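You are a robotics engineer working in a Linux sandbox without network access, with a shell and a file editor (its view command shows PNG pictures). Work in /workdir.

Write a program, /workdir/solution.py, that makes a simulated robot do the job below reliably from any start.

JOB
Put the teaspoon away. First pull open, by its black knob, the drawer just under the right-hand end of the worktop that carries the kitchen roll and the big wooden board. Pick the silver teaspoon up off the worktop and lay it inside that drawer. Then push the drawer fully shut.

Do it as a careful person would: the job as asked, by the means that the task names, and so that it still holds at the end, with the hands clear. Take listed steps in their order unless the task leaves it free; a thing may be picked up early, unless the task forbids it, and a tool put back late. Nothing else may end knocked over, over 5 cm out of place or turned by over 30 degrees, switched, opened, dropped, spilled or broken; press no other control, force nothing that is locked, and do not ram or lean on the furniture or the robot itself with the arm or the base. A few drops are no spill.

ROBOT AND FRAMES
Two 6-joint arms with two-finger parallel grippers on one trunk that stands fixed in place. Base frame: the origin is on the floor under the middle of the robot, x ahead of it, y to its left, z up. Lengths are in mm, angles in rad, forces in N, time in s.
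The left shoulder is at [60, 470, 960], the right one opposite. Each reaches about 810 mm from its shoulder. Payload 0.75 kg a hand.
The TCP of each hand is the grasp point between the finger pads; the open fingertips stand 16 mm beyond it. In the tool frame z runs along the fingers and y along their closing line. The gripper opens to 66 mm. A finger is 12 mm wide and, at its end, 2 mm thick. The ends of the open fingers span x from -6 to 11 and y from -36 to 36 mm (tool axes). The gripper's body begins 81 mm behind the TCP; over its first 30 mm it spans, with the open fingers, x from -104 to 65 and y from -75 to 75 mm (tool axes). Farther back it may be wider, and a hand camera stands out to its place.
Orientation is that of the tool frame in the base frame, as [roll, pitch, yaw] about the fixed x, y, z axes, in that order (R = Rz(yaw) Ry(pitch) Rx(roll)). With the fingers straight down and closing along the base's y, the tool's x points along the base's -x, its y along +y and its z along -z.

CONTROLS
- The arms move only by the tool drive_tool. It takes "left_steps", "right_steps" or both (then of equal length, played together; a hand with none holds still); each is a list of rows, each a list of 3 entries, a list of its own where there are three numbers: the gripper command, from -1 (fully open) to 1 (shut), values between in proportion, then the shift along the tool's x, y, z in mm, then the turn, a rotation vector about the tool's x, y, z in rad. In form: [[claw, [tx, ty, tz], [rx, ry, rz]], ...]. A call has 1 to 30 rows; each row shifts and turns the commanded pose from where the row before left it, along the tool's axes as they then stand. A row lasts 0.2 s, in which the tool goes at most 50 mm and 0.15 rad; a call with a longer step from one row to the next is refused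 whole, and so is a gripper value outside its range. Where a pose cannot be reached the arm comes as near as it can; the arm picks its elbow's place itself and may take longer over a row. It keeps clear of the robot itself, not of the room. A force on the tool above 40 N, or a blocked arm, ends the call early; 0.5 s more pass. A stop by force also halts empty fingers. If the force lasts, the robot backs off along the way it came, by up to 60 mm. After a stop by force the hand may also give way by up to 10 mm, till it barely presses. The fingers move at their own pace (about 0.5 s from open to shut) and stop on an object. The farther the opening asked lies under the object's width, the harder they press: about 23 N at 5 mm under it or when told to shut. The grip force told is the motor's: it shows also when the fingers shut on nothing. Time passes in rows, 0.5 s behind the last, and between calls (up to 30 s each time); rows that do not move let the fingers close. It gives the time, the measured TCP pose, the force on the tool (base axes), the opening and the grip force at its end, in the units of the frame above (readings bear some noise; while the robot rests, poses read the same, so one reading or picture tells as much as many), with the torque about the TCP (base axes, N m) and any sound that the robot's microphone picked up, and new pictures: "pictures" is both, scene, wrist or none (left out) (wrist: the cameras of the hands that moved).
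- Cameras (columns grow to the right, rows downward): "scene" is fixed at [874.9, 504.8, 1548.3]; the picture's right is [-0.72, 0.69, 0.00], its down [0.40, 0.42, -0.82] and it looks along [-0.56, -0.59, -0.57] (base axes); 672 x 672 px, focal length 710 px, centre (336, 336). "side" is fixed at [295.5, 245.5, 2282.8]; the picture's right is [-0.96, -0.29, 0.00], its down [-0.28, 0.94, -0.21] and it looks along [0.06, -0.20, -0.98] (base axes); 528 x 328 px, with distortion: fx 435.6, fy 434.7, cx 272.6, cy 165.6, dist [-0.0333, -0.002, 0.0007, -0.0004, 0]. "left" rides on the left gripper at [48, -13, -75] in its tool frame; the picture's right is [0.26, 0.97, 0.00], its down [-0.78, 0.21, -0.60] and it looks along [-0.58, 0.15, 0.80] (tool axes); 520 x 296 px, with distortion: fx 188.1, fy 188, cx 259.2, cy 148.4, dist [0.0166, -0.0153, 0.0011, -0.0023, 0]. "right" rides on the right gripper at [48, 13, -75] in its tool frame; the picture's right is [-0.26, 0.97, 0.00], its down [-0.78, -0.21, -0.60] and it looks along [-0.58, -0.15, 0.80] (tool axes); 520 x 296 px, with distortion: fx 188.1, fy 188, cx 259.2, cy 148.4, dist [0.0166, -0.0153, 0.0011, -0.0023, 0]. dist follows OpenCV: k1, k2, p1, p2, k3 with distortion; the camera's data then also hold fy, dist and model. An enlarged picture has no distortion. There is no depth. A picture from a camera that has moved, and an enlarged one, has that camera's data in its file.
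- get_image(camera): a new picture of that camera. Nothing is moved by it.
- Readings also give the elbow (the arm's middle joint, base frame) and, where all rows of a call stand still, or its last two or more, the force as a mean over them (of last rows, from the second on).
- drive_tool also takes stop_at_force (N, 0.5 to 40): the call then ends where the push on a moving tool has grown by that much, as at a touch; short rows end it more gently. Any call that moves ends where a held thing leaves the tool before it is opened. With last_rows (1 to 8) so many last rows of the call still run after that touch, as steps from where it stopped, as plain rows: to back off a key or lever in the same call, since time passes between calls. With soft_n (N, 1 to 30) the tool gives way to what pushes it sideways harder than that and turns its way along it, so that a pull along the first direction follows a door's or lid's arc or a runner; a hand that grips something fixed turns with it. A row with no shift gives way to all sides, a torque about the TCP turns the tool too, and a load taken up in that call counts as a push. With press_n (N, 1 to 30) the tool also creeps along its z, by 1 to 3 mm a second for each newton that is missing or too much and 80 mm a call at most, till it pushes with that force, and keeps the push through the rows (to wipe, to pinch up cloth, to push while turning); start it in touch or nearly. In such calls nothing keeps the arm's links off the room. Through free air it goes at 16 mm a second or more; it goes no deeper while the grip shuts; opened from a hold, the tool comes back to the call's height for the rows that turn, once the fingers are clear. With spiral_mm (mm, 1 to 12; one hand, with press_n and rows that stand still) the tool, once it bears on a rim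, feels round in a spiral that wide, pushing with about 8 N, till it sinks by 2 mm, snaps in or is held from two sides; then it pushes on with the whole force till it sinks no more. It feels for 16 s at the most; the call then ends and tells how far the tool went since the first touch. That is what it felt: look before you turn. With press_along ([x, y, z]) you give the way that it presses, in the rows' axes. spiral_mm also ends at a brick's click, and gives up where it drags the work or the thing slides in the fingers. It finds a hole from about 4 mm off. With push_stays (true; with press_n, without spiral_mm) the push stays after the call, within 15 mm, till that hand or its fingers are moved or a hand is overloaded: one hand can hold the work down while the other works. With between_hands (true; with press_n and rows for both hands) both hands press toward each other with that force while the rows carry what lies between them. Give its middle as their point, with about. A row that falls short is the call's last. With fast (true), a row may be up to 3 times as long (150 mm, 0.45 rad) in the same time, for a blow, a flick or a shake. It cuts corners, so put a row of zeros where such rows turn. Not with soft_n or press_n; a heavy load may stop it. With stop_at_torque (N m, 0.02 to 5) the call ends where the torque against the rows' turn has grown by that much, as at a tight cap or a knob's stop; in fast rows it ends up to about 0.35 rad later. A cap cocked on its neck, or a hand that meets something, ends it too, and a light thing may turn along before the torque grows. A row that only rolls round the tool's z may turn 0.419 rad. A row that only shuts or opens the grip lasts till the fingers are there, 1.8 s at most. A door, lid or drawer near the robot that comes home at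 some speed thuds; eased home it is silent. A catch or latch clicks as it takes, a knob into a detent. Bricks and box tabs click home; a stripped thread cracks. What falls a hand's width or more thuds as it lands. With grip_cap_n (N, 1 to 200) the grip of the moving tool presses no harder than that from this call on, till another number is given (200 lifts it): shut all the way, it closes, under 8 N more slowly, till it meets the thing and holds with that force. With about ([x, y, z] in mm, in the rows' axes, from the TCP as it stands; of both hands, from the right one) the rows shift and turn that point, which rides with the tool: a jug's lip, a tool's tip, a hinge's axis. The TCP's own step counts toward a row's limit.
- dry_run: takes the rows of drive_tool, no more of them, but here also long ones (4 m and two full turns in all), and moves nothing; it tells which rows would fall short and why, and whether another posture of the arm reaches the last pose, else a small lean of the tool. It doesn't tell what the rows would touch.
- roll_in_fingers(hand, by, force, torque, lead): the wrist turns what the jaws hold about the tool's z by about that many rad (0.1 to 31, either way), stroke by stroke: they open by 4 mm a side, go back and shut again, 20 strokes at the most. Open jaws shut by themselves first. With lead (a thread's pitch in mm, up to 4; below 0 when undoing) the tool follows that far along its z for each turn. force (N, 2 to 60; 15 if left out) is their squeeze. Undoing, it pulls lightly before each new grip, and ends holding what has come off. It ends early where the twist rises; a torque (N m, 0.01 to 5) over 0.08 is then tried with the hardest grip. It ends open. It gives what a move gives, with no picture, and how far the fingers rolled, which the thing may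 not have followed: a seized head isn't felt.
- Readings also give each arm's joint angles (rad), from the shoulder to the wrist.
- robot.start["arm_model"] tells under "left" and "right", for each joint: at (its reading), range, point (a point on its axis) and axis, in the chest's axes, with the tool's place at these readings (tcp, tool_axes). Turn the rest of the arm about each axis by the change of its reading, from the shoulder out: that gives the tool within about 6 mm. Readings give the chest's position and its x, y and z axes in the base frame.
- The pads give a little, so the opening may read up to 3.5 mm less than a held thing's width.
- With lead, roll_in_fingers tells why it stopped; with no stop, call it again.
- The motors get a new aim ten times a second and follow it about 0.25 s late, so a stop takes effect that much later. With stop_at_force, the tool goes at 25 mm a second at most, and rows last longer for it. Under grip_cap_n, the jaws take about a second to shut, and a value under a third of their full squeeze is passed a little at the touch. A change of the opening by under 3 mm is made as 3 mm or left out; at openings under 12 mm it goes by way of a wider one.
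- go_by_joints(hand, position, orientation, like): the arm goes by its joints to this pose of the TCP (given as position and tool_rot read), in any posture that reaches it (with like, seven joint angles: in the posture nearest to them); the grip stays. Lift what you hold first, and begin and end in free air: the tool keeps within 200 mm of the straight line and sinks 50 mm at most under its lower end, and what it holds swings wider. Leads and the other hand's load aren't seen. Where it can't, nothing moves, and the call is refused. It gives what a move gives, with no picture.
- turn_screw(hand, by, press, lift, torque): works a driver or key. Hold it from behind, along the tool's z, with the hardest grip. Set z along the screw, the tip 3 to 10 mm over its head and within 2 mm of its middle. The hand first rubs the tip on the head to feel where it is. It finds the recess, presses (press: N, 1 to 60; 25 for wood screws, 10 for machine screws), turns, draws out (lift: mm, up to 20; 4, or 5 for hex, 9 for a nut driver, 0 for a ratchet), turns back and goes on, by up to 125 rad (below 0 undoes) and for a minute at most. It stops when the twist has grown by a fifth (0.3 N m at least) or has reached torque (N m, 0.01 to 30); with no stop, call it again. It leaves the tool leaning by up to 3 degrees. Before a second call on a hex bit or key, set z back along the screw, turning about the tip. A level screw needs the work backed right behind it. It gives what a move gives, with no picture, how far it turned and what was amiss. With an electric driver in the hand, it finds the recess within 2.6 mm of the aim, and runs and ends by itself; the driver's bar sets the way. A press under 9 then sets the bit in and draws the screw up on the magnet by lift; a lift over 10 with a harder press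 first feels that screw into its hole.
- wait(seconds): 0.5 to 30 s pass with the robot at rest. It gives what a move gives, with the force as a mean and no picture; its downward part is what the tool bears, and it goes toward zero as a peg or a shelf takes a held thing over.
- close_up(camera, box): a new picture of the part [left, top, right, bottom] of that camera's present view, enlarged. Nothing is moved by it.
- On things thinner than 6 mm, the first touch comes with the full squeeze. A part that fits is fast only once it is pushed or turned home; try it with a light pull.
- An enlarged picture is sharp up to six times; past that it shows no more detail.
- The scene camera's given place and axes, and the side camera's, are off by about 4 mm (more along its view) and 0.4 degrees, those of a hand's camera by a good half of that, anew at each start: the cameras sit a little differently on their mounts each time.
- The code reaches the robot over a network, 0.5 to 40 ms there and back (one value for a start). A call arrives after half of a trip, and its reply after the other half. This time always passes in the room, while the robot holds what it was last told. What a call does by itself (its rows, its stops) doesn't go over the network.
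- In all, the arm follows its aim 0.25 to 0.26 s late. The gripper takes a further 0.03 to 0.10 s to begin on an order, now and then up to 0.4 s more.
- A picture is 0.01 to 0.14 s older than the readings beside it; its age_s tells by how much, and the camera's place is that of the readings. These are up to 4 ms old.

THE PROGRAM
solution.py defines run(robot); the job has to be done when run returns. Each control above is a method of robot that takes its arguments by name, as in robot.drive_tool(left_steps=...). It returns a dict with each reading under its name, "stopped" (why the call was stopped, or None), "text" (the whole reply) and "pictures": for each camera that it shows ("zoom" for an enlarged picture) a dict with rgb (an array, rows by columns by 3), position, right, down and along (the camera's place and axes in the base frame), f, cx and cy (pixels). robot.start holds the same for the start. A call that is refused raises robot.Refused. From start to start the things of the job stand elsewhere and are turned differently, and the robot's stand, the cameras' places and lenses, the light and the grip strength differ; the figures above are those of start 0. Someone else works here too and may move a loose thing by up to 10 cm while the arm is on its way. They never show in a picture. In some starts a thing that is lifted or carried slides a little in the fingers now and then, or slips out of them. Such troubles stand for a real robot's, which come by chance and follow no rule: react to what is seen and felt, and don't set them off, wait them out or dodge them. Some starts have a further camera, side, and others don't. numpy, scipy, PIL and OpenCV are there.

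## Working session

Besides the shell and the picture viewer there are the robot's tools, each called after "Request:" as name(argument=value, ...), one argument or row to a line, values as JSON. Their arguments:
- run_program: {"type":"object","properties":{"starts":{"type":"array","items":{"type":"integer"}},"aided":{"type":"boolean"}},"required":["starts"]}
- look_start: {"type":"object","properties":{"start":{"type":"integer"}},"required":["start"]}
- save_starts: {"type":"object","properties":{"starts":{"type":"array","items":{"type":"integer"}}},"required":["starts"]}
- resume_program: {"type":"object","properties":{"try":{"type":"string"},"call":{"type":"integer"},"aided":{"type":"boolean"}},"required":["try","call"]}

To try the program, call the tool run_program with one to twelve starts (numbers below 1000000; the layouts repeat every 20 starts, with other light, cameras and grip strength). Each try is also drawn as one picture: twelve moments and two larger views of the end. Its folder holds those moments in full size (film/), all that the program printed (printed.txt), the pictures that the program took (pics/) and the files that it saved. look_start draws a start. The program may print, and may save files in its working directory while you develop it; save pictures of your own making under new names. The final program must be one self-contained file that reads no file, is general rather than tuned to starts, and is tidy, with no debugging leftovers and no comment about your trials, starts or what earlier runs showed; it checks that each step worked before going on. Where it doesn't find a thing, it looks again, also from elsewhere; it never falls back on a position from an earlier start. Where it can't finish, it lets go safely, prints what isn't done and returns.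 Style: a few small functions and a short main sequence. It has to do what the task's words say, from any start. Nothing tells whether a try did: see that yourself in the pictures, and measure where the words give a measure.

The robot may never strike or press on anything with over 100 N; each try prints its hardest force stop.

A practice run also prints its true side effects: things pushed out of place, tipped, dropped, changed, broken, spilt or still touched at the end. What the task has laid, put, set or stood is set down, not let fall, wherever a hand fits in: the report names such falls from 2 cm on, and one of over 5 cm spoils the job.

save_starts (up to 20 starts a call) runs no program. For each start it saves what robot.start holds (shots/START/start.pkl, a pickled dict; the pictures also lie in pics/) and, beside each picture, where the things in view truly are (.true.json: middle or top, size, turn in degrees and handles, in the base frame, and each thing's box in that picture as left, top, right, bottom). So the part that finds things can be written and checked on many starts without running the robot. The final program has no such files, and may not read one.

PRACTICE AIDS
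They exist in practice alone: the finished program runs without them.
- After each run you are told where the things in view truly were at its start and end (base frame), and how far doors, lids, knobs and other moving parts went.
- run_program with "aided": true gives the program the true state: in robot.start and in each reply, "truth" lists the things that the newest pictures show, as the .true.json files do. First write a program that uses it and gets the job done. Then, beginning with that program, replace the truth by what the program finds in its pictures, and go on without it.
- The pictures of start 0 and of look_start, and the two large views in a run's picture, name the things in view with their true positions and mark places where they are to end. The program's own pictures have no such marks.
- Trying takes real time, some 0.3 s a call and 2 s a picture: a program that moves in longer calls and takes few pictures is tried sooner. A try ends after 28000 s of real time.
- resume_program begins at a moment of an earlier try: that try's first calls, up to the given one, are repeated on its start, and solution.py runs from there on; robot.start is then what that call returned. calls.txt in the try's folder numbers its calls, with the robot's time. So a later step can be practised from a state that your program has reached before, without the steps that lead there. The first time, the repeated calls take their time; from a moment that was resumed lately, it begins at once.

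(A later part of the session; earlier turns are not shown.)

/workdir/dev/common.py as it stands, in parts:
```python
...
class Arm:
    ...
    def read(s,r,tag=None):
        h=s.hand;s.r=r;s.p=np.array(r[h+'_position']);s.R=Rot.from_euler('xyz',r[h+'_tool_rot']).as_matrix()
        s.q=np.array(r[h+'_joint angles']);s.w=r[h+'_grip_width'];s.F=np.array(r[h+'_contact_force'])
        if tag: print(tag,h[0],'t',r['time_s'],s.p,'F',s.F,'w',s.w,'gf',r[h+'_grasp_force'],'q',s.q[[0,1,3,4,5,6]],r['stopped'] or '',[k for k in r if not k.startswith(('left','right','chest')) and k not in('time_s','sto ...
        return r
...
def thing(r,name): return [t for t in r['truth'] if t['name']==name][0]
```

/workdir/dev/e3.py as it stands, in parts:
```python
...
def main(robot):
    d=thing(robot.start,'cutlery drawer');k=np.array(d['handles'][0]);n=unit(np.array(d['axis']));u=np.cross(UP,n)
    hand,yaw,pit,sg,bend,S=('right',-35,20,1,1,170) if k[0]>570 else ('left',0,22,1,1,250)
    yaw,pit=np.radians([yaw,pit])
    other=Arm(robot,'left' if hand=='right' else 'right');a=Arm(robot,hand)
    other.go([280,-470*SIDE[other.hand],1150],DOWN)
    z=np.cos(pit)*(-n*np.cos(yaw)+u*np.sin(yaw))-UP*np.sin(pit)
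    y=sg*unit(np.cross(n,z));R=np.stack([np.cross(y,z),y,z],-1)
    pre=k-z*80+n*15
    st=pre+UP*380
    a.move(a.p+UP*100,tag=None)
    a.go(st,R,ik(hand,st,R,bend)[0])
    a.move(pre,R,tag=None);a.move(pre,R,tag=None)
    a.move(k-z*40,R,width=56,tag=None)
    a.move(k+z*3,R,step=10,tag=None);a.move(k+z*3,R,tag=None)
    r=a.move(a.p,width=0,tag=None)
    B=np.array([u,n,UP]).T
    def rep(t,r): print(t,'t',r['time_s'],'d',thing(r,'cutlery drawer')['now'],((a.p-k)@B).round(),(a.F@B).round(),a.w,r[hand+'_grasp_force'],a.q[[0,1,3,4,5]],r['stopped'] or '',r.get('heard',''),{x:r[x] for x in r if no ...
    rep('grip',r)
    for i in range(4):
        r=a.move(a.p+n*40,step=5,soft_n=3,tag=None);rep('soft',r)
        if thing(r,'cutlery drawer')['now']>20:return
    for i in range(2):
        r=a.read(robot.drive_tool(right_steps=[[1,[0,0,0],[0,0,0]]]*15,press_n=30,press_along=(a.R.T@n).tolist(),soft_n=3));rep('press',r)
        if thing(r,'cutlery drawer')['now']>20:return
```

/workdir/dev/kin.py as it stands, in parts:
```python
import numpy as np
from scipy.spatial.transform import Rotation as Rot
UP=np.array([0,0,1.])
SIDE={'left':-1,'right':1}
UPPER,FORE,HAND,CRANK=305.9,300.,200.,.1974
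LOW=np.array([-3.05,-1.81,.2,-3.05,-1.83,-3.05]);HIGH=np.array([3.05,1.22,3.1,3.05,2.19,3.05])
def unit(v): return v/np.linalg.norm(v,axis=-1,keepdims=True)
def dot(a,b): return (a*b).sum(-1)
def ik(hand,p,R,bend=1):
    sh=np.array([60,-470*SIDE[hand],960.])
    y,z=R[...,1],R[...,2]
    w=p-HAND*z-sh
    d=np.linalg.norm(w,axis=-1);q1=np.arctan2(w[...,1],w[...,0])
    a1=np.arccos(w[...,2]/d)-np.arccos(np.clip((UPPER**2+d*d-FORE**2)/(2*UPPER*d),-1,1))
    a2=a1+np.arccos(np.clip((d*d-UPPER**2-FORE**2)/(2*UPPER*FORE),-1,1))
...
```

```bash
cd /workdir/dev; python3 - <<'EOF'
s=open('e3.py').read()
s=s[:s.index("    def rep")].replace("k+z*3","k-z*2")+'''    from scipy.spatial.transform import Rotation
    q0=a.q[[0,1,3,4,5,6]];p0=a.p.copy();R0=a.R.copy()
    for i in range(12):
        # swing about the waist
        ang=.016;Z=Rot.from_rotvec(UP*ang).as_matrix();sh=np.array([60,-470,0])
        p1=sh+Z@(p0-sh);R1=Z@R0
        rows=[[1,(R0.T@(p1-p0)).tolist(),(R0.T@UP*ang).tolist()]]+[[1,[0,0,0],[0,0,0]]]*3
        r=a.read(robot.drive_tool(right_steps=rows));p0,R0=p1,R1
        F=np.array(r['right_mean force']);M=np.array(r['right_wrist_torque']);q=a.q[[0,1,3,4,5,6]]
        tw=np.cross(a.p-sh,F)[2]/1000+M[2];t6=np.cross(a.R[:,2]*.2,F)+M
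        print(i,'d',thing(r,'cutlery drawer')['now'],((a.p-k)@B).round(),'F',(F@B).round(),'M',(M@B).round(1),'waist %.1f wrist %.1f'%(tw,t6[2]),a.w,((ik(hand,p0,R0)[0]-q)*1000).round(),(r['stopped'] or '')[30:80])
        if r['stopped']:break
'''
open('e5.py','w').write(s)
EOF
cat kin.py common.py e5.py > ../solution.py
```

```text
(no output)
```

Request:
run_program(
  starts=[31,40],
  aided=true,
)

```text
start 31: the program ran to its end; ended at 29 s after 20 calls; force stops 0; side effects: far1 drawer is still touched; picture: runs/009_start31/film.png
truly, at the start (base frame, mm): cutlery drawer middle [745.0, -272.0, 763.0], slid to 0.0 (shut 0.0, open 410.0); teaspoon middle [576.0, -240.0, 917.0], turned -165.0 degrees; toddler beaker middle [619.0, -371.0, 953.0], turned -135.0 degrees
truly, at the end (base frame, mm): cutlery drawer middle [745.0, -271.0, 763.0], slid to 0.9 (shut 0.0, open 410.0); teaspoon middle [576.0, -240.0, 917.0], turned -165.0 degrees; toddler beaker middle [619.0, -371.0, 953.0], turned -135.0 degrees; cereal cupboard door middle [612.0, -138.0, 410.0], turned to 0.0 degrees (shut 0.0, open 100.0)
truly, parts that move: cutlery drawer slides from 0 (shut) to 410 (open) mm: 0 at the start, 0 to 1.8 on the way, 0.9 at the end; cereal cupboard door turns from 0 (shut) to 100 (open) degrees: 0 at the start, 0 to 0 on the way, 0 at the end
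0 d -0.0 [-4. 10.  1.] F [-3.  3.  3.] M [-0.  -0.1  0.3] waist 2.4 wrist 1.1 27.0 [17. -3.  4. -2. -1.  3.] 
1 d 0.0 [-5. 10.  1.] F [ 1. -2.  4.] M [ 0.  -0.3  0.6] waist -0.8 wrist 0.1 27.0 [33. -3.  4. -4. -1.  5.] 
2 d 0.1 [-4. 10.  1.] F [-1. -6.  3.] M [-0.1 -0.1  0.2] waist -3.4 wrist -0.2 27.0 [49. -3.  6. -4. -2.  5.] 
3 d 0.5 [-4. 10.  1.] F [  4. -11.   4.] M [ 0.1 -0.3  0.4] waist -6.9 wrist -1.4 27.0 [63. -3.  8. -9. -4.  9.] 
4 d 0.9 [-5. 11.  1.] F [  6. -15.   5.] M [ 0.  -0.3  0.6] waist -9.8 wrist -2.0 27.0 [ 77.  -3.   8. -11.  -4.  10.] 
5 d 1.5 [-5. 12.  1.] F [ -2. -19.   3.] M [-0.3  0.1  0.1] waist -11.6 wrist -1.8 27.0 [ 91.  -3.   9. -12.  -6.  10.] 
6 d 1.6 [-5. 12.  1.] F [ -8. -23.   2.] M [-0.4  0.1  0. ] waist -13.3 wrist -1.3 27.0 [107.  -3.   9. -12.  -8.  10.] 
7 d 1.6 [-5. 12.  2.] F [  2. -28.   4.] M [-0.1 -0.2  0.5] waist -17.2 wrist -2.9 27.0 [123.  -3.  11. -14.  -8.  12.] 
8 d 1.7 [-5. 12.  2.] F [  6. -30.   5.] M [-0.  -0.3  0.5] waist -19.3 wrist -3.7 27.0 [139.  -5.  13. -16.  -9.  14.] 
9 d 1.8 [-5. 12.  2.] F [  4. -34.   4.] M [-0.  -0.3  0.6] waist -21.4 wrist -3.9 27.0 [155.  -5.  13. -18.  -9.  16.] 
10 d 0.9 [-4. 11.  1.] F [-12. -35.   0.] M [ 0.  -0.  -0.4] waist -21.0 wrist -2.5 27.0 [173.  -5.  11. -16.  -8.  14.]  the arm was blocked (hand on something outside);

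start 40: the program ran to its end; ended at 30 s after 20 calls; force stops 0; side effects: far1 drawer is still touched; picture: runs/009_start40/film.png
truly, at the start (base frame, mm): cutlery drawer middle [745.0, -272.0, 763.0], slid to 0.0 (shut 0.0, open 410.0); teaspoon middle [598.0, -169.0, 917.0], turned 12.0 degrees; magnetic planner middle [-40.0, -988.0, 1070.0], turned 135.0 degrees
truly, at the end (base frame, mm): cutlery drawer middle [745.0, -271.0, 763.0], slid to 0.7 (shut 0.0, open 410.0); teaspoon middle [598.0, -169.0, 917.0], turned 12.0 degrees; toddler beaker middle [525.0, -355.0, 953.0], turned -135.0 degrees; cereal cupboard door middle [612.0, -138.0, 410.0], turned to 0.0 degrees (shut 0.0, open 100.0)
truly, parts that move: cutlery drawer slides from 0 (shut) to 410 (open) mm: 0 at the start, 0 to 1.4 on the way, 0.7 at the end; cereal cupboard door turns from 0 (shut) to 100 (open) degrees: 0 at the start, 0 to 0 on the way, 0 at the end
0 d -0.0 [-7. 13.  6.] F [10.  6.  9.] M [ 0.1 -0.1  0.1] waist 2.9 wrist -0.6 27.7 [16. -3.  8. -7. -3.  9.] 
1 d -0.0 [-7. 13.  6.] F [ 8.  1. 10.] M [-0.3  0.2  0.4] waist 0.4 wrist -0.6 27.7 [32. -5.  8. -7. -3.  7.] 
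2 d 0.0 [-7. 13.  6.] F [15. -5. 10.] M [ 0.2 -0.3  0.7] waist -4.2 wrist -2.2 27.7 [ 47.  -7.  15. -18.  -8.  18.] 
3 d 0.2 [-7. 13.  6.] F [11. -9.  9.] M [-0.2  0.3  0.5] waist -6.5 wrist -2.1 27.7 [ 63.  -8.  17. -18. -12.  18.] 
4 d 0.6 [-7. 13.  6.] F [  5. -13.   8.] M [-0.3  0.2  0.4] waist -8.4 wrist -1.8 27.7 [ 75. -12.  22. -20. -17.  18.] 
5 d 1.0 [-7. 14.  6.] F [  3. -16.   7.] M [-0.   0.2  0.6] waist -10.0 wrist -1.7 27.7 [ 91. -12.  22. -20. -19.  16.] 
6 d 1.2 [-7. 14.  6.] F [ -3. -19.   5.] M [0.  0.1 0.5] waist -10.9 wrist -1.1 27.7 [107. -12.  22. -20. -19.  16.] 
7 d 1.3 [-7. 14.  5.] F [  3. -23.   5.] M [ 0.3 -0.3  0.5] waist -14.4 wrist -2.5 27.7 [123. -12.  22. -21. -19.  18.] 
8 d 1.4 [-7. 14.  5.] F [ 10. -27.   7.] M [ 0.4 -0.3  0.4] waist -17.6 wrist -4.0 27.7 [139. -12.  24. -25. -19.  20.] 
9 d 1.4 [-7. 14.  5.] F [  4. -29.   8.] M [-0.3  0.3  0.4] waist -18.6 wrist -3.5 27.7 [153. -14.  24. -23. -20.  14.] 
10 d 0.7 [-7. 14.  6.] F [  7. -32.   8.] M [ 0.2 -0.1 -0.6] waist -21.7 wrist -5.2 27.7 [171. -12.  24. -23. -20.  14.]  the arm was blocked (hand on something outside);
```

```bash
cd /workdir/dev; python3 - <<'EOF'
s=open('e3.py').read()
s=s[:s.index("    rep('grip',r)")].replace("k+z*3","k-z*1").replace("'right',-35,20","'right',-32,18")+'''    ax=unit(np.cross(-n,z))
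    def play(seq,**kw):
        rows=[];R0=a.R;s0=0;R1=R0
        for s,t in seq:
            R2=Rot.from_rotvec(ax*t).as_matrix()@R0
            rows.append([1,(R1.T@n*(s-s0)).tolist(),Rot.from_matrix(R1.T@R2).as_rotvec().tolist()]);R1,s0=R2,s
        return a.read(robot.drive_tool(right_steps=rows,**kw))
    rep('grip',r)
    r=play([(15,.02),(30,.03),(45,.04),(60,.05),(62,.05),(62,.05),(62,.19),(62,.19),(62,.05),(62,.05),(62,.19),(62,.19),(62,.1)]);rep('flick',r)
    if thing(r,'cutlery drawer')['now']>20:return
    if r['stopped']:
        r=play([(15,.02),(30,.02),(45,.02),(60,.02),(62,.02),(62,.02),(62,.28),(62,.28),(62,.1)],fast=True);rep('fast',r)
    else:
        r=play([(0,-.08),(0,-.08),(0,.18),(0,.18),(0,0)],fast=True);rep('fast',r)
'''
open('e6.py','w').write(s)
EOF
cat kin.py common.py e6.py > ../solution.py
```

```text
(no output)
```

Request:
run_program(
  starts=[0,31,40],
  aided=true,
)

```text
start 0: the program ran to its end; ended at 19 s after 11 calls; force stops 2, the hardest at 45 N; side effects: far1 drawer is still touched; picture: runs/010_start0/film.png
truly, at the start (base frame, mm): cutlery drawer middle [745.0, -272.0, 763.0], slid to 0.0 (shut 0.0, open 410.0); teaspoon middle [598.0, -169.0, 917.0], turned 12.0 degrees; magnetic planner middle [-40.0, -988.0, 1070.0], turned 135.0 degrees
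truly, at the end (base frame, mm): cutlery drawer middle [745.0, -271.0, 763.0], slid to 0.8 (shut 0.0, open 410.0); teaspoon middle [598.0, -169.0, 917.0], turned 12.0 degrees; toddler beaker middle [525.0, -355.0, 953.0], turned -135.0 degrees; cereal cupboard door middle [612.0, -138.0, 410.0], turned to 0.0 degrees (shut 0.0, open 100.0)
truly, parts that move: cutlery drawer slides from 0 (shut) to 410 (open) mm: 0 at the start, 0 to 0.8 on the way, 0.8 at the end; cereal cupboard door turns from 0 (shut) to 100 (open) degrees: 0 at the start, 0 to 0 on the way, 0 at the end
grip t 15.4 d -0.0 [-8. 13.  5.] [6. 9. 8.] 27.4 22.7 [ 0.86  1.11  1.15 -1.66  0.98]   {}
flick t 17.4 d 0.7 [-7. 14.  6.] [11. -6.  2.] 27.9 23.1 [ 0.86  1.09  1.16 -1.63  0.96] stopped in row 8 (right hand): the force on the tool passed its limit at 41 N (the readings are from after the stop); the commanded pose is now the measured one  {}
fast t 19.2 d 0.8 [-4. 14.  8.] [10. -2.  2.] 28.4 23.1 [ 0.88  1.12  1.11 -1.57  1.03] stopped in row 7 (right hand): the force on the tool passed its limit at 45 N (the readings are from after the stop); the commanded pose is now the measured one  {}

start 31: the program ran to its end; ended at 18 s after 11 calls; force stops 2, the hardest at 46 N; side effects: far1 drawer is still touched; picture: runs/010_start31/film.png
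truly, at the start (base frame, mm): cutlery drawer middle [745.0, -272.0, 763.0], slid to 0.0 (shut 0.0, open 410.0); teaspoon middle [576.0, -240.0, 917.0], turned -165.0 degrees; toddler beaker middle [619.0, -371.0, 953.0], turned -135.0 degrees
truly, at the end (base frame, mm): cutlery drawer middle [745.0, -271.0, 763.0], slid to 0.0 (shut 0.0, open 410.0); teaspoon middle [576.0, -240.0, 917.0], turned -165.0 degrees; toddler beaker middle [619.0, -371.0, 953.0], turned -135.0 degrees; cereal cupboard door middle [612.0, -138.0, 410.0], turned to 0.0 degrees (shut 0.0, open 100.0)
truly, parts that move: cutlery drawer slides from 0 (shut) to 410 (open) mm: 0 at the start, 0 to 0.5 on the way, 0 at the end; cereal cupboard door turns from 0 (shut) to 100 (open) degrees: 0 at the start, 0 to 0 on the way, 0 at the end
grip t 13.9 d -0.0 [-4.  9.  1.] [10.  7.  6.] 27.0 29.2 [ 0.86  1.11  1.15 -1.65  0.99]   {}
flick t 16.0 d 0.5 [-2. 11.  3.] [11. -6.  2.] 27.4 28.7 [ 0.86  1.1   1.16 -1.62  0.98] stopped in row 8 (right hand): the force on the tool passed its limit at 40 N (the readings are from after the stop); the commanded pose is now the measured one  {}
fast t 18.0 d 0.0 [-2. 11.  3.] [12. -5.  1.] 27.8 29.4 [ 0.87  1.11  1.13 -1.59  1.01] stopped in row 8 (right hand): the force on the tool passed its limit at 46 N (the readings are from after the stop); the commanded pose is now the measured one click {'heard': 'click'}

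start 40: the program ran to its end; ended at 19 s after 11 calls; force stops 2, the hardest at 49 N; side effects: far1 drawer is still touched; picture: runs/010_start40/film.png
truly, at the start (base frame, mm): cutlery drawer middle [745.0, -272.0, 763.0], slid to 0.0 (shut 0.0, open 410.0); teaspoon middle [598.0, -169.0, 917.0], turned 12.0 degrees; magnetic planner middle [-40.0, -988.0, 1070.0], turned 135.0 degrees
truly, at the end (base frame, mm): cutlery drawer middle [745.0, -271.0, 763.0], slid to 0.3 (shut 0.0, open 410.0); teaspoon middle [598.0, -169.0, 917.0], turned 12.0 degrees; toddler beaker middle [525.0, -355.0, 953.0], turned -135.0 degrees; cereal cupboard door middle [612.0, -138.0, 410.0], turned to 0.0 degrees (shut 0.0, open 100.0)
truly, parts that move: cutlery drawer slides from 0 (shut) to 410 (open) mm: 0 at the start, 0 to 0.6 on the way, 0.3 at the end; cereal cupboard door turns from 0 (shut) to 100 (open) degrees: 0 at the start, 0 to 0 on the way, 0 at the end
grip t 15.0 d -0.0 [-7. 13.  6.] [-1. 12.  6.] 27.3 33.4 [ 0.87  1.11  1.15 -1.66  0.99]   {}
flick t 17.1 d 0.6 [-7. 14.  6.] [12. -7.  2.] 27.7 32.9 [ 0.86  1.09  1.16 -1.63  0.97] stopped in row 8 (right hand): the force on the tool passed its limit at 47 N (the readings are from after the stop); the commanded pose is now the measured one  {}
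fast t 19.0 d 0.3 [-6. 14.  7.] [15. -7.  3.] 28.1 32.9 [ 0.87  1.11  1.11 -1.58  1.  ] stopped in row 8 (right hand): the force on the tool passed its limit at 49 N (the readings are from after the stop); the commanded pose is now the measured one  {}
```

```bash
cd /workdir/dev; python3 - <<'EOF'
s=open('e3.py').read()
s=s[:s.index("    def rep")].replace("k+z*3","k+n*8").replace("'right',-35,20","'right',-36,15")+'''    ax=unit(np.cross(-n,z));sh=np.array([60,-470,0])
    st={}
    def base(): st.update(p0=a.p.copy(),R0=a.R.copy(),p=a.p.copy(),R=a.R.copy())
    def play(seq,tag,**kw):
        rows=[]
        for w,t,b in seq:
            Z=Rot.from_rotvec(UP*w).as_matrix();rad=unit((st['p0']-sh)*[1,1,0])
            R2=Z@Rot.from_rotvec(ax*t).as_matrix()@st['R0'];p2=sh+Z@(st['p0']-rad*b-sh)
            rows.append([1,(st['R'].T@(p2-st['p'])).tolist(),Rot.from_matrix(st['R'].T@R2).as_rotvec().tolist()]);st.update(p=p2,R=R2)
        r=a.read(robot.drive_tool(right_steps=rows,**kw))
        print(tag,'d',thing(r,'cutlery drawer')['now'],((a.p-k)@B).round(),'F',(a.F@B).round(),a.w,a.q[[0,1,3,4,5]],(r['stopped'] or '')[11:70])
        if r['stopped']: base()
        return thing(r,'cutlery drawer')['now']>10
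    base()
    W=.11
    for nrow in(8,4,2,1):
        play([(W/3,0,0),(W*2/3,0,0),(W,0,0),(W,0,0)],'preload')
        if play([(W,.14*(i+1)/nrow,0) for i in range(nrow)],'pivot %d'%nrow):return
        play([(W*(1-i/5),.14*(1-i/5),0) for i in range(1,6)],'back')
    play([(W/3,0,0),(W*2/3,0,0),(W,0,0),(W,0,0)],'preload')
    for b in(3,6,9,12,15):
        if play([(W,0,b)],'radial %d'%b):return
'''
open('e7.py','w').write(s)
EOF
cat kin.py common.py e7.py > ../solution.py
```

```text
(no output)
```

Request:
run_program(
  starts=[31],
  aided=true,
)

```text
start 31: the program crashed; ended at 34 s after 25 calls; force stops 1, the hardest at 40 N; side effects: far1 drawer is still touched; picture: runs/011_start31/film.png
truly, at the start (base frame, mm): cutlery drawer middle [745.0, -272.0, 763.0], slid to 0.0 (shut 0.0, open 410.0); teaspoon middle [576.0, -240.0, 917.0], turned -165.0 degrees; toddler beaker middle [619.0, -371.0, 953.0], turned -135.0 degrees
truly, at the end (base frame, mm): cutlery drawer middle [745.0, -271.0, 763.0], slid to 0.9 (shut 0.0, open 410.0); teaspoon middle [576.0, -240.0, 917.0], turned -165.0 degrees; toddler beaker middle [619.0, -371.0, 953.0], turned -135.0 degrees; cereal cupboard door middle [612.0, -138.0, 410.0], turned to 0.0 degrees (shut 0.0, open 100.0)
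truly, parts that move: cutlery drawer slides from 0 (shut) to 410 (open) mm: 0 at the start, 0 to 2.5 on the way, 0.9 at the end; cereal cupboard door turns from 0 (shut) to 100 (open) degrees: 0 at the start, 0 to 0 on the way, 0 at the end
preload d 1.3 [-3. 12.  2.] F [ -6. -24.   3.] 26.6 [ 0.86  1.11  1.21 -1.76  0.99] 
pivot 8 d 2.0 [-3. 12.  2.] F [-13. -22.   0.] 27.0 [ 0.83  1.04  1.33 -1.9   0.89] 
back d 0.2 [-3. 10.  2.] F [22.  2. 11.] 26.6 [ 0.86  1.1   1.22 -1.77  0.98] 
preload d 1.2 [-3. 12.  2.] F [  2. -25.   6.] 26.6 [ 0.86  1.11  1.2  -1.76  0.99] 
pivot 4 d 1.9 [-3. 12.  2.] F [-16. -22.  -1.] 26.6 [ 0.83  1.04  1.33 -1.9   0.89] 
back d 0.3 [-3. 10.  1.] F [22.  1. 10.] 26.6 [ 0.86  1.11  1.21 -1.76  0.98] 
preload d 1.4 [-3. 12.  2.] F [  1. -28.   5.] 26.6 [ 0.86  1.11  1.2  -1.76  0.99] 
pivot 2 d 2.1 [-3. 13.  1.] F [-13. -22.  -0.] 26.6 [ 0.83  1.05  1.32 -1.9   0.89] 
back d 0.5 [-3. 10.  1.] F [15. -1.  9.] 26.6 [ 0.86  1.1   1.22 -1.77  0.98] 
preload d 1.4 [-4. 12.  2.] F [ -0. -29.   4.] 26.3 [ 0.86  1.11  1.2  -1.76  0.99] 
pivot 1 d 2.5 [-4. 13.  1.] F [-21. -24.  -3.] 26.6 [ 0.83  1.05  1.32 -1.9   0.89] 
back d 0.6 [-4. 11.  1.] F [12. -2.  6.] 26.3 [ 0.86  1.1   1.22 -1.77  0.98] 
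preload d 1.5 [-4. 12.  2.] F [ -5. -29.   3.] 26.3 [ 0.86  1.11  1.21 -1.77  0.98] 
radial 3 d 1.6 [-4. 12.  2.] F [-25. -28.  -3.] 26.3 [ 0.86  1.11  1.21 -1.77  0.99] 
radial 6 d 0.9 [-4. 11.  1.] F [ 4. -3. -0.] 26.3 [ 0.86  1.1   1.22 -1.79  0.98] row 1 (right hand): the force on the tool passed its limit 
Traceback (most recent call last):
  File "solution.py", line 74, in run
    try: main(robot)
         ~~~~^^^^^^^
  File "solution.py", line 114, in main
    if play([(W,0,b)],'radial %d'%b):return
       ~~~~^^^^^^^^^^^^^^^^^^^^^^^^^
  File "solution.py", line 102, in play
    r=a.read(robot.drive_tool(right_steps=rows,**kw))
             ~~~~~~~~~~~~~~~~^^^^^^^^^^^^^^^^^^^^^^^
Refused: row 1 steps farther than a row can; nothing moved
```

```bash
cd /workdir; ls; ls dev runs; cat dev/kin.py dev/common.py dev/lib.py
```

```text
dev
m_scene0.png
m_scene12.png
m_scene18.png
m_scene6.png
m_side.png
pics
runs
shots
solution.py
start0
dev:
a.png
a0.png
a6.png
b.png
common.py
e1.py
e2.py
e3.py
e4.py
e5.py
e6.py
e7.py
kin.py
lib.py
t1.py
t2.py

runs:
003_start0
004_start0
004_start6
005_start0
005_start21
005_start6
005_start8
006_start1
006_start11
006_start20
006_start31
006_start40
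006_start60
006_start7
007_start0
007_start31
007_start40
008_start0
008_start10
008_start13
008_start17
008_start25
008_start26
008_start31
008_start5
009_start31
009_start40
010_start0
010_start31
010_start40
011_start31
import numpy as np
from scipy.spatial.transform import Rotation as Rot
UP=np.array([0,0,1.])
SIDE={'left':-1,'right':1}
UPPER,FORE,HAND,CRANK=305.9,300.,200.,.1974
LOW=np.array([-3.05,-1.81,.2,-3.05,-1.83,-3.05]);HIGH=np.array([3.05,1.22,3.1,3.05,2.19,3.05])
def unit(v): return v/np.linalg.norm(v,axis=-1,keepdims=True)
def dot(a,b): return (a*b).sum(-1)
def ik(hand,p,R,bend=1):
    sh=np.array([60,-470*SIDE[hand],960.])
    y,z=R[...,1],R[...,2]
    w=p-HAND*z-sh
    d=np.linalg.norm(w,axis=-1);q1=np.arctan2(w[...,1],w[...,0])
    a1=np.arccos(w[...,2]/d)-np.arccos(np.clip((UPPER**2+d*d-FORE**2)/(2*UPPER*d),-1,1))
    a2=a1+np.arccos(np.clip((d*d-UPPER**2-FORE**2)/(2*UPPER*FORE),-1,1))
    out=np.stack([np.cos(q1),np.sin(q1),0*q1],-1);l=np.cross(UP,out)
    f=np.sin(a2)[...,None]*out+np.cos(a2)[...,None]*UP;g=np.cross(l,f)
    q6=bend*np.arccos(np.clip(dot(z,f),-1,1));q5=np.arctan2(bend*dot(z,l),bend*dot(z,g))
    l2=np.cos(q5)[...,None]*l-np.sin(q5)[...,None]*g
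    q7=np.arctan2(dot(y,np.cross(z,l2)),dot(y,l2))
    s=SIDE[hand]
    return np.stack([s*q1,a1-CRANK,a2-a1+CRANK,s*q5,q6,s*q7],-1),d,sh+w,f
def box_points(lo,hi,n):
    return np.stack(np.meshgrid(*[np.linspace(a,b,k) for a,b,k in zip(lo,hi,n)]),-1).reshape(-1,3)
BODY=np.vstack([box_points((-24,-56,-58),(28,56,-46),(2,5,2)),box_points((-24,-75,-100),(28,75,-72),(2,7,2)),box_points((-104,-23,-150),(-55,23,-100),(3,2,3)),box_points((45,-22,-90),(64,22,-66),(2,2,2)),box_points((-26,-28,-220),(30,28,-100),(2,2,5))])
def gap(P,boxes):
    lo,hi=np.array(boxes,float).transpose(1,0,2)
    e=np.maximum(lo-P[...,None,:],P[...,None,:]-hi)
    return (np.linalg.norm(np.maximum(e,0),axis=-1)+np.minimum(e.max(-1),0)).min(-1)
import pickle
LOG=[]
class Arm:
    def __init__(s,robot,hand):
        s.robot,s.hand,s.claw=robot,hand,-1.;s.read(robot.start)
    def read(s,r,tag=None):
        h=s.hand;s.r=r;s.p=np.array(r[h+'_position']);s.R=Rot.from_euler('xyz',r[h+'_tool_rot']).as_matrix()
        s.q=np.array(r[h+'_joint angles']);s.w=r[h+'_grip_width'];s.F=np.array(r[h+'_contact_force'])
        if tag: print(tag,h[0],'t',r['time_s'],s.p,'F',s.F,'w',s.w,'gf',r[h+'_grasp_force'],'q',s.q[[0,1,3,4,5,6]],r['stopped'] or '',[k for k in r if not k.startswith(('left','right','chest')) and k not in('time_s','stopped','text','truth','pictures')] or '')
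        return r
    def move(s,p,R=None,width=None,step=25,tag='move',**kw):
        if width is not None: s.claw=1-width/33
        R=s.R if R is None else R
        turn=Rot.from_matrix(s.R.T@R).as_rotvec();d=np.asarray(p)-s.p
        n=int(min(30,max(1,np.ceil(np.linalg.norm(d)/step),np.ceil(np.linalg.norm(turn)/.1))))
        rows=[[s.claw,((s.R@Rot.from_rotvec(turn*i/n).as_matrix()).T@d/n).tolist(),(turn/n).tolist()] for i in range(n)]
        return s.read(s.robot.drive_tool(**{s.hand+'_steps':rows},**kw),tag)
    def grip(s,width,**kw):
        return s.move(s.p,width=width,tag='grip',**kw)
    def go(s,p,R,q=None):
        kw={} if q is None else {'like':np.insert(q,2,0).tolist()}
        return s.read(s.robot.go_by_joints(hand=s.hand,position=np.asarray(p,float).tolist(),orientation=Rot.from_matrix(R).as_euler('xyz').tolist(),**kw),None)
def project(p,P):
    d=np.asarray(P,float)-np.asarray(p['position'])
    z=d@np.asarray(p['along'])
    return np.stack([p['cx']+p['f']*(d@np.asarray(p['right']))/z,p['cy']+p.get('fy',p['f'])*(d@np.asarray(p['down']))/z],-1)
def zoom(robot,cam,P,half,tag='',arm=None):
    p=robot.start['pictures'][cam] if cam in('scene','side') else dict(robot.start['pictures'][cam])
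    if cam in SIDE:
        R0=Rot.from_euler('xyz',robot.start[cam+'_tool_rot']).as_matrix();M=arm.R@R0.T
        p['position']=arm.p+M@(p['position']-np.array(robot.start[cam+'_position']))
        for k in('right','down','along'):p[k]=M@p[k]
    c=project(p,P);h=half*p['f']/((P-p['position'])@p['along']);H,W=p['rgb'].shape[:2]
    box=np.clip([c[0]-h,c[1]-h,c[0]+h,c[1]+h],0,[W,H,W,H]).round().astype(int).tolist()
    try: r=robot.close_up(camera=cam,box=box)
    except robot.Refused as e: print('zoom refused',box,e);return
    LOG.append(dict(tag=tag,cam=cam,pic=r['pictures']['zoom'],truth=r.get('truth'),p=arm and arm.p,R=arm and arm.R))
def snap(robot,cam,tag='',arm=None):
    r=robot.get_image(camera=cam)
    LOG.append(dict(tag=tag,cam=cam,pic=r['pictures'][cam],truth=r.get('truth'),p=arm and arm.p,R=arm and arm.R));return r
DOWN=np.diag([-1.,1,-1])
np.set_printoptions(precision=2,suppress=True,linewidth=200)
def thing(r,name): return [t for t in r['truth'] if t['name']==name][0]
import pickle,json,glob,numpy as np,cv2
from PIL import Image
np.set_printoptions(precision=2,suppress=True,linewidth=200)
def load(i):
    s=pickle.load(open(f'/workdir/shots/{i}/start.pkl','rb'))
    th={}
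    for f in glob.glob(f'/workdir/shots/{i}/pics/*.true.json'):
        for t in json.load(open(f))['things']: th[t['name']]=t
    return s,th
def frame(th):
    d=th['cutlery drawer'];k=np.array(d['handles'][0]);n=np.array(d['axis']);n=n/np.linalg.norm(n);u=np.array([-n[1],n[0],0])
    return k,n,u
def project(p,P):
    d=np.asarray(P,float)-np.asarray(p['position'])
    z=d@np.asarray(p['along']);x=d@np.asarray(p['right'])/z;y=d@np.asarray(p['down'])/z
    if p.get('dist') is not None:
        k1,k2,p1,p2,k3=p['dist'];r2=x*x+y*y;g=1+k1*r2+k2*r2**2+k3*r2**3
        x,y=x*g+2*p1*x*y+p2*(r2+2*x*x),y*g+p1*(r2+2*y*y)+2*p2*x*y
    return np.stack([p['cx']+p['f']*x,p['cy']+p.get('fy',p['f'])*y],-1)
def ray(p,uv):
    uv=np.asarray(uv,float)
    K=np.array([[p['f'],0,p['cx']],[0,p.get('fy',p['f']),p['cy']],[0,0,1]])
    xy=cv2.undistortPoints(uv.reshape(-1,1,2),K,np.asarray(p.get('dist',np.zeros(5)),float)).reshape(uv.shape)
    d=xy[...,:1]*np.asarray(p['right'])+xy[...,1:]*np.asarray(p['down'])+np.asarray(p['along'])
    return d/np.linalg.norm(d,axis=-1,keepdims=True)
def tri(ps,uvs):
    A=np.zeros((3,3));b=np.zeros(3)
    for p,uv in zip(ps,uvs):
        d=ray(p,uv);M=np.eye(3)-np.outer(d,d);A+=M;b+=M@np.asarray(p['position'])
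    return np.linalg.solve(A,b)
def ortho(p,o,a,b,ra,rb,step=1.):
    A,B=np.meshgrid(np.arange(ra[0],ra[1],step),np.arange(rb[0],rb[1],step))
    uv=project(p,o+A[...,None]*a+B[...,None]*b).astype(np.float32)
    return cv2.remap(p['rgb'],uv[...,0]-.5,uv[...,1]-.5,cv2.INTER_LINEAR)
def save(name,im): Image.fromarray(np.ascontiguousarray(im).astype(np.uint8)).save('/workdir/dev/'+name)
def tile(ims,n):
    h=max(i.shape[0] for i in ims);w=max(i.shape[1] for i in ims)
    ims=[np.pad(i if i.ndim==3 else np.dstack([i]*3),((0,h-i.shape[0]+2),(0,w-i.shape[1]+2),(0,0))) for i in ims]
    while len(ims)%n: ims.append(ims[0]*0)
    return np.vstack([np.hstack(ims[k:k+n]) for k in range(0,len(ims),n)])
def grid(im,ra,rb,step,g=50):
    im=im.copy()
    for a in range(int(np.ceil(ra[0]/g))*g,ra[1],g):
        for b in range(int(np.ceil(rb[0]/g))*g,rb[1],g):
            cv2.drawMarker(im,(int((a-ra[0])/step),int((b-rb[0])/step)),(0,255,0) if (a or b) else (255,0,255),cv2.MARKER_CROSS,5)
        if a%100==0: cv2.putText(im,str(a),(int((a-ra[0])/step)-12,12),0,.4,(255,255,0))
    for b in range(int(np.ceil(rb[0]/100))*100,rb[1],100): cv2.putText(im,str(b),(0,int((b-rb[0])/step)+4),0,.4,(255,255,0))
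    return im
```

```bash
cd /workdir; cat dev/e7.py; cat dev/e5.py | head -120; cat shots/0/*.true.json | head -150
```

```text
def run(robot):
    try: main(robot)
    finally: pickle.dump(LOG,open('log.pkl','wb'))
def main(robot):
    d=thing(robot.start,'cutlery drawer');k=np.array(d['handles'][0]);n=unit(np.array(d['axis']));u=np.cross(UP,n)
    hand,yaw,pit,sg,bend,S=('right',-36,15,1,1,170) if k[0]>570 else ('left',0,22,1,1,250)
    yaw,pit=np.radians([yaw,pit])
    other=Arm(robot,'left' if hand=='right' else 'right');a=Arm(robot,hand)
    other.go([280,-470*SIDE[other.hand],1150],DOWN)
    z=np.cos(pit)*(-n*np.cos(yaw)+u*np.sin(yaw))-UP*np.sin(pit)
    y=sg*unit(np.cross(n,z));R=np.stack([np.cross(y,z),y,z],-1)
    pre=k-z*80+n*15
    st=pre+UP*380
    a.move(a.p+UP*100,tag=None)
    a.go(st,R,ik(hand,st,R,bend)[0])
    a.move(pre,R,tag=None);a.move(pre,R,tag=None)
    a.move(k-z*40,R,width=56,tag=None)
    a.move(k+n*8,R,step=10,tag=None);a.move(k+n*8,R,tag=None)
    r=a.move(a.p,width=0,tag=None)
    B=np.array([u,n,UP]).T
    ax=unit(np.cross(-n,z));sh=np.array([60,-470,0])
    st={}
    def base(): st.update(p0=a.p.copy(),R0=a.R.copy(),p=a.p.copy(),R=a.R.copy())
    def play(seq,tag,**kw):
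        rows=[]
        for w,t,b in seq:
            Z=Rot.from_rotvec(UP*w).as_matrix();rad=unit((st['p0']-sh)*[1,1,0])
            R2=Z@Rot.from_rotvec(ax*t).as_matrix()@st['R0'];p2=sh+Z@(st['p0']-rad*b-sh)
            rows.append([1,(st['R'].T@(p2-st['p'])).tolist(),Rot.from_matrix(st['R'].T@R2).as_rotvec().tolist()]);st.update(p=p2,R=R2)
        r=a.read(robot.drive_tool(right_steps=rows,**kw))
        print(tag,'d',thing(r,'cutlery drawer')['now'],((a.p-k)@B).round(),'F',(a.F@B).round(),a.w,a.q[[0,1,3,4,5]],(r['stopped'] or '')[11:70])
        if r['stopped']: base()
        return thing(r,'cutlery drawer')['now']>10
    base()
    W=.11
    for nrow in(8,4,2,1):
        play([(W/3,0,0),(W*2/3,0,0),(W,0,0),(W,0,0)],'preload')
        if play([(W,.14*(i+1)/nrow,0) for i in range(nrow)],'pivot %d'%nrow):return
        play([(W*(1-i/5),.14*(1-i/5),0) for i in range(1,6)],'back')
    play([(W/3,0,0),(W*2/3,0,0),(W,0,0),(W,0,0)],'preload')
    for b in(3,6,9,12,15):
        if play([(W,0,b)],'radial %d'%b):return
def run(robot):
    try: main(robot)
    finally: pickle.dump(LOG,open('log.pkl','wb'))
def main(robot):
    d=thing(robot.start,'cutlery drawer');k=np.array(d['handles'][0]);n=unit(np.array(d['axis']));u=np.cross(UP,n)
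    hand,yaw,pit,sg,bend,S=('right',-35,20,1,1,170) if k[0]>570 else ('left',0,22,1,1,250)
    yaw,pit=np.radians([yaw,pit])
    other=Arm(robot,'left' if hand=='right' else 'right');a=Arm(robot,hand)
    other.go([280,-470*SIDE[other.hand],1150],DOWN)
    z=np.cos(pit)*(-n*np.cos(yaw)+u*np.sin(yaw))-UP*np.sin(pit)
    y=sg*unit(np.cross(n,z));R=np.stack([np.cross(y,z),y,z],-1)
    pre=k-z*80+n*15
    st=pre+UP*380
    a.move(a.p+UP*100,tag=None)
    a.go(st,R,ik(hand,st,R,bend)[0])
    a.move(pre,R,tag=None);a.move(pre,R,tag=None)
    a.move(k-z*40,R,width=56,tag=None)
    a.move(k-z*2,R,step=10,tag=None);a.move(k-z*2,R,tag=None)
    r=a.move(a.p,width=0,tag=None)
    B=np.array([u,n,UP]).T
    from scipy.spatial.transform import Rotation
    q0=a.q[[0,1,3,4,5,6]];p0=a.p.copy();R0=a.R.copy()
    for i in range(12):
        # swing about the waist
        ang=.016;Z=Rot.from_rotvec(UP*ang).as_matrix();sh=np.array([60,-470,0])
        p1=sh+Z@(p0-sh);R1=Z@R0
        rows=[[1,(R0.T@(p1-p0)).tolist(),(R0.T@UP*ang).tolist()]]+[[1,[0,0,0],[0,0,0]]]*3
        r=a.read(robot.drive_tool(right_steps=rows));p0,R0=p1,R1
        F=np.array(r['right_mean force']);M=np.array(r['right_wrist_torque']);q=a.q[[0,1,3,4,5,6]]
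        tw=np.cross(a.p-sh,F)[2]/1000+M[2];t6=np.cross(a.R[:,2]*.2,F)+M
        print(i,'d',thing(r,'cutlery drawer')['now'],((a.p-k)@B).round(),'F',(F@B).round(),'M',(M@B).round(1),'waist %.1f wrist %.1f'%(tw,t6[2]),a.w,((ik(hand,p0,R0)[0]-q)*1000).round(),(r['stopped'] or '')[30:80])
        if r['stopped']:breakcat: 'shots/0/*.true.json': No such file or directory
```

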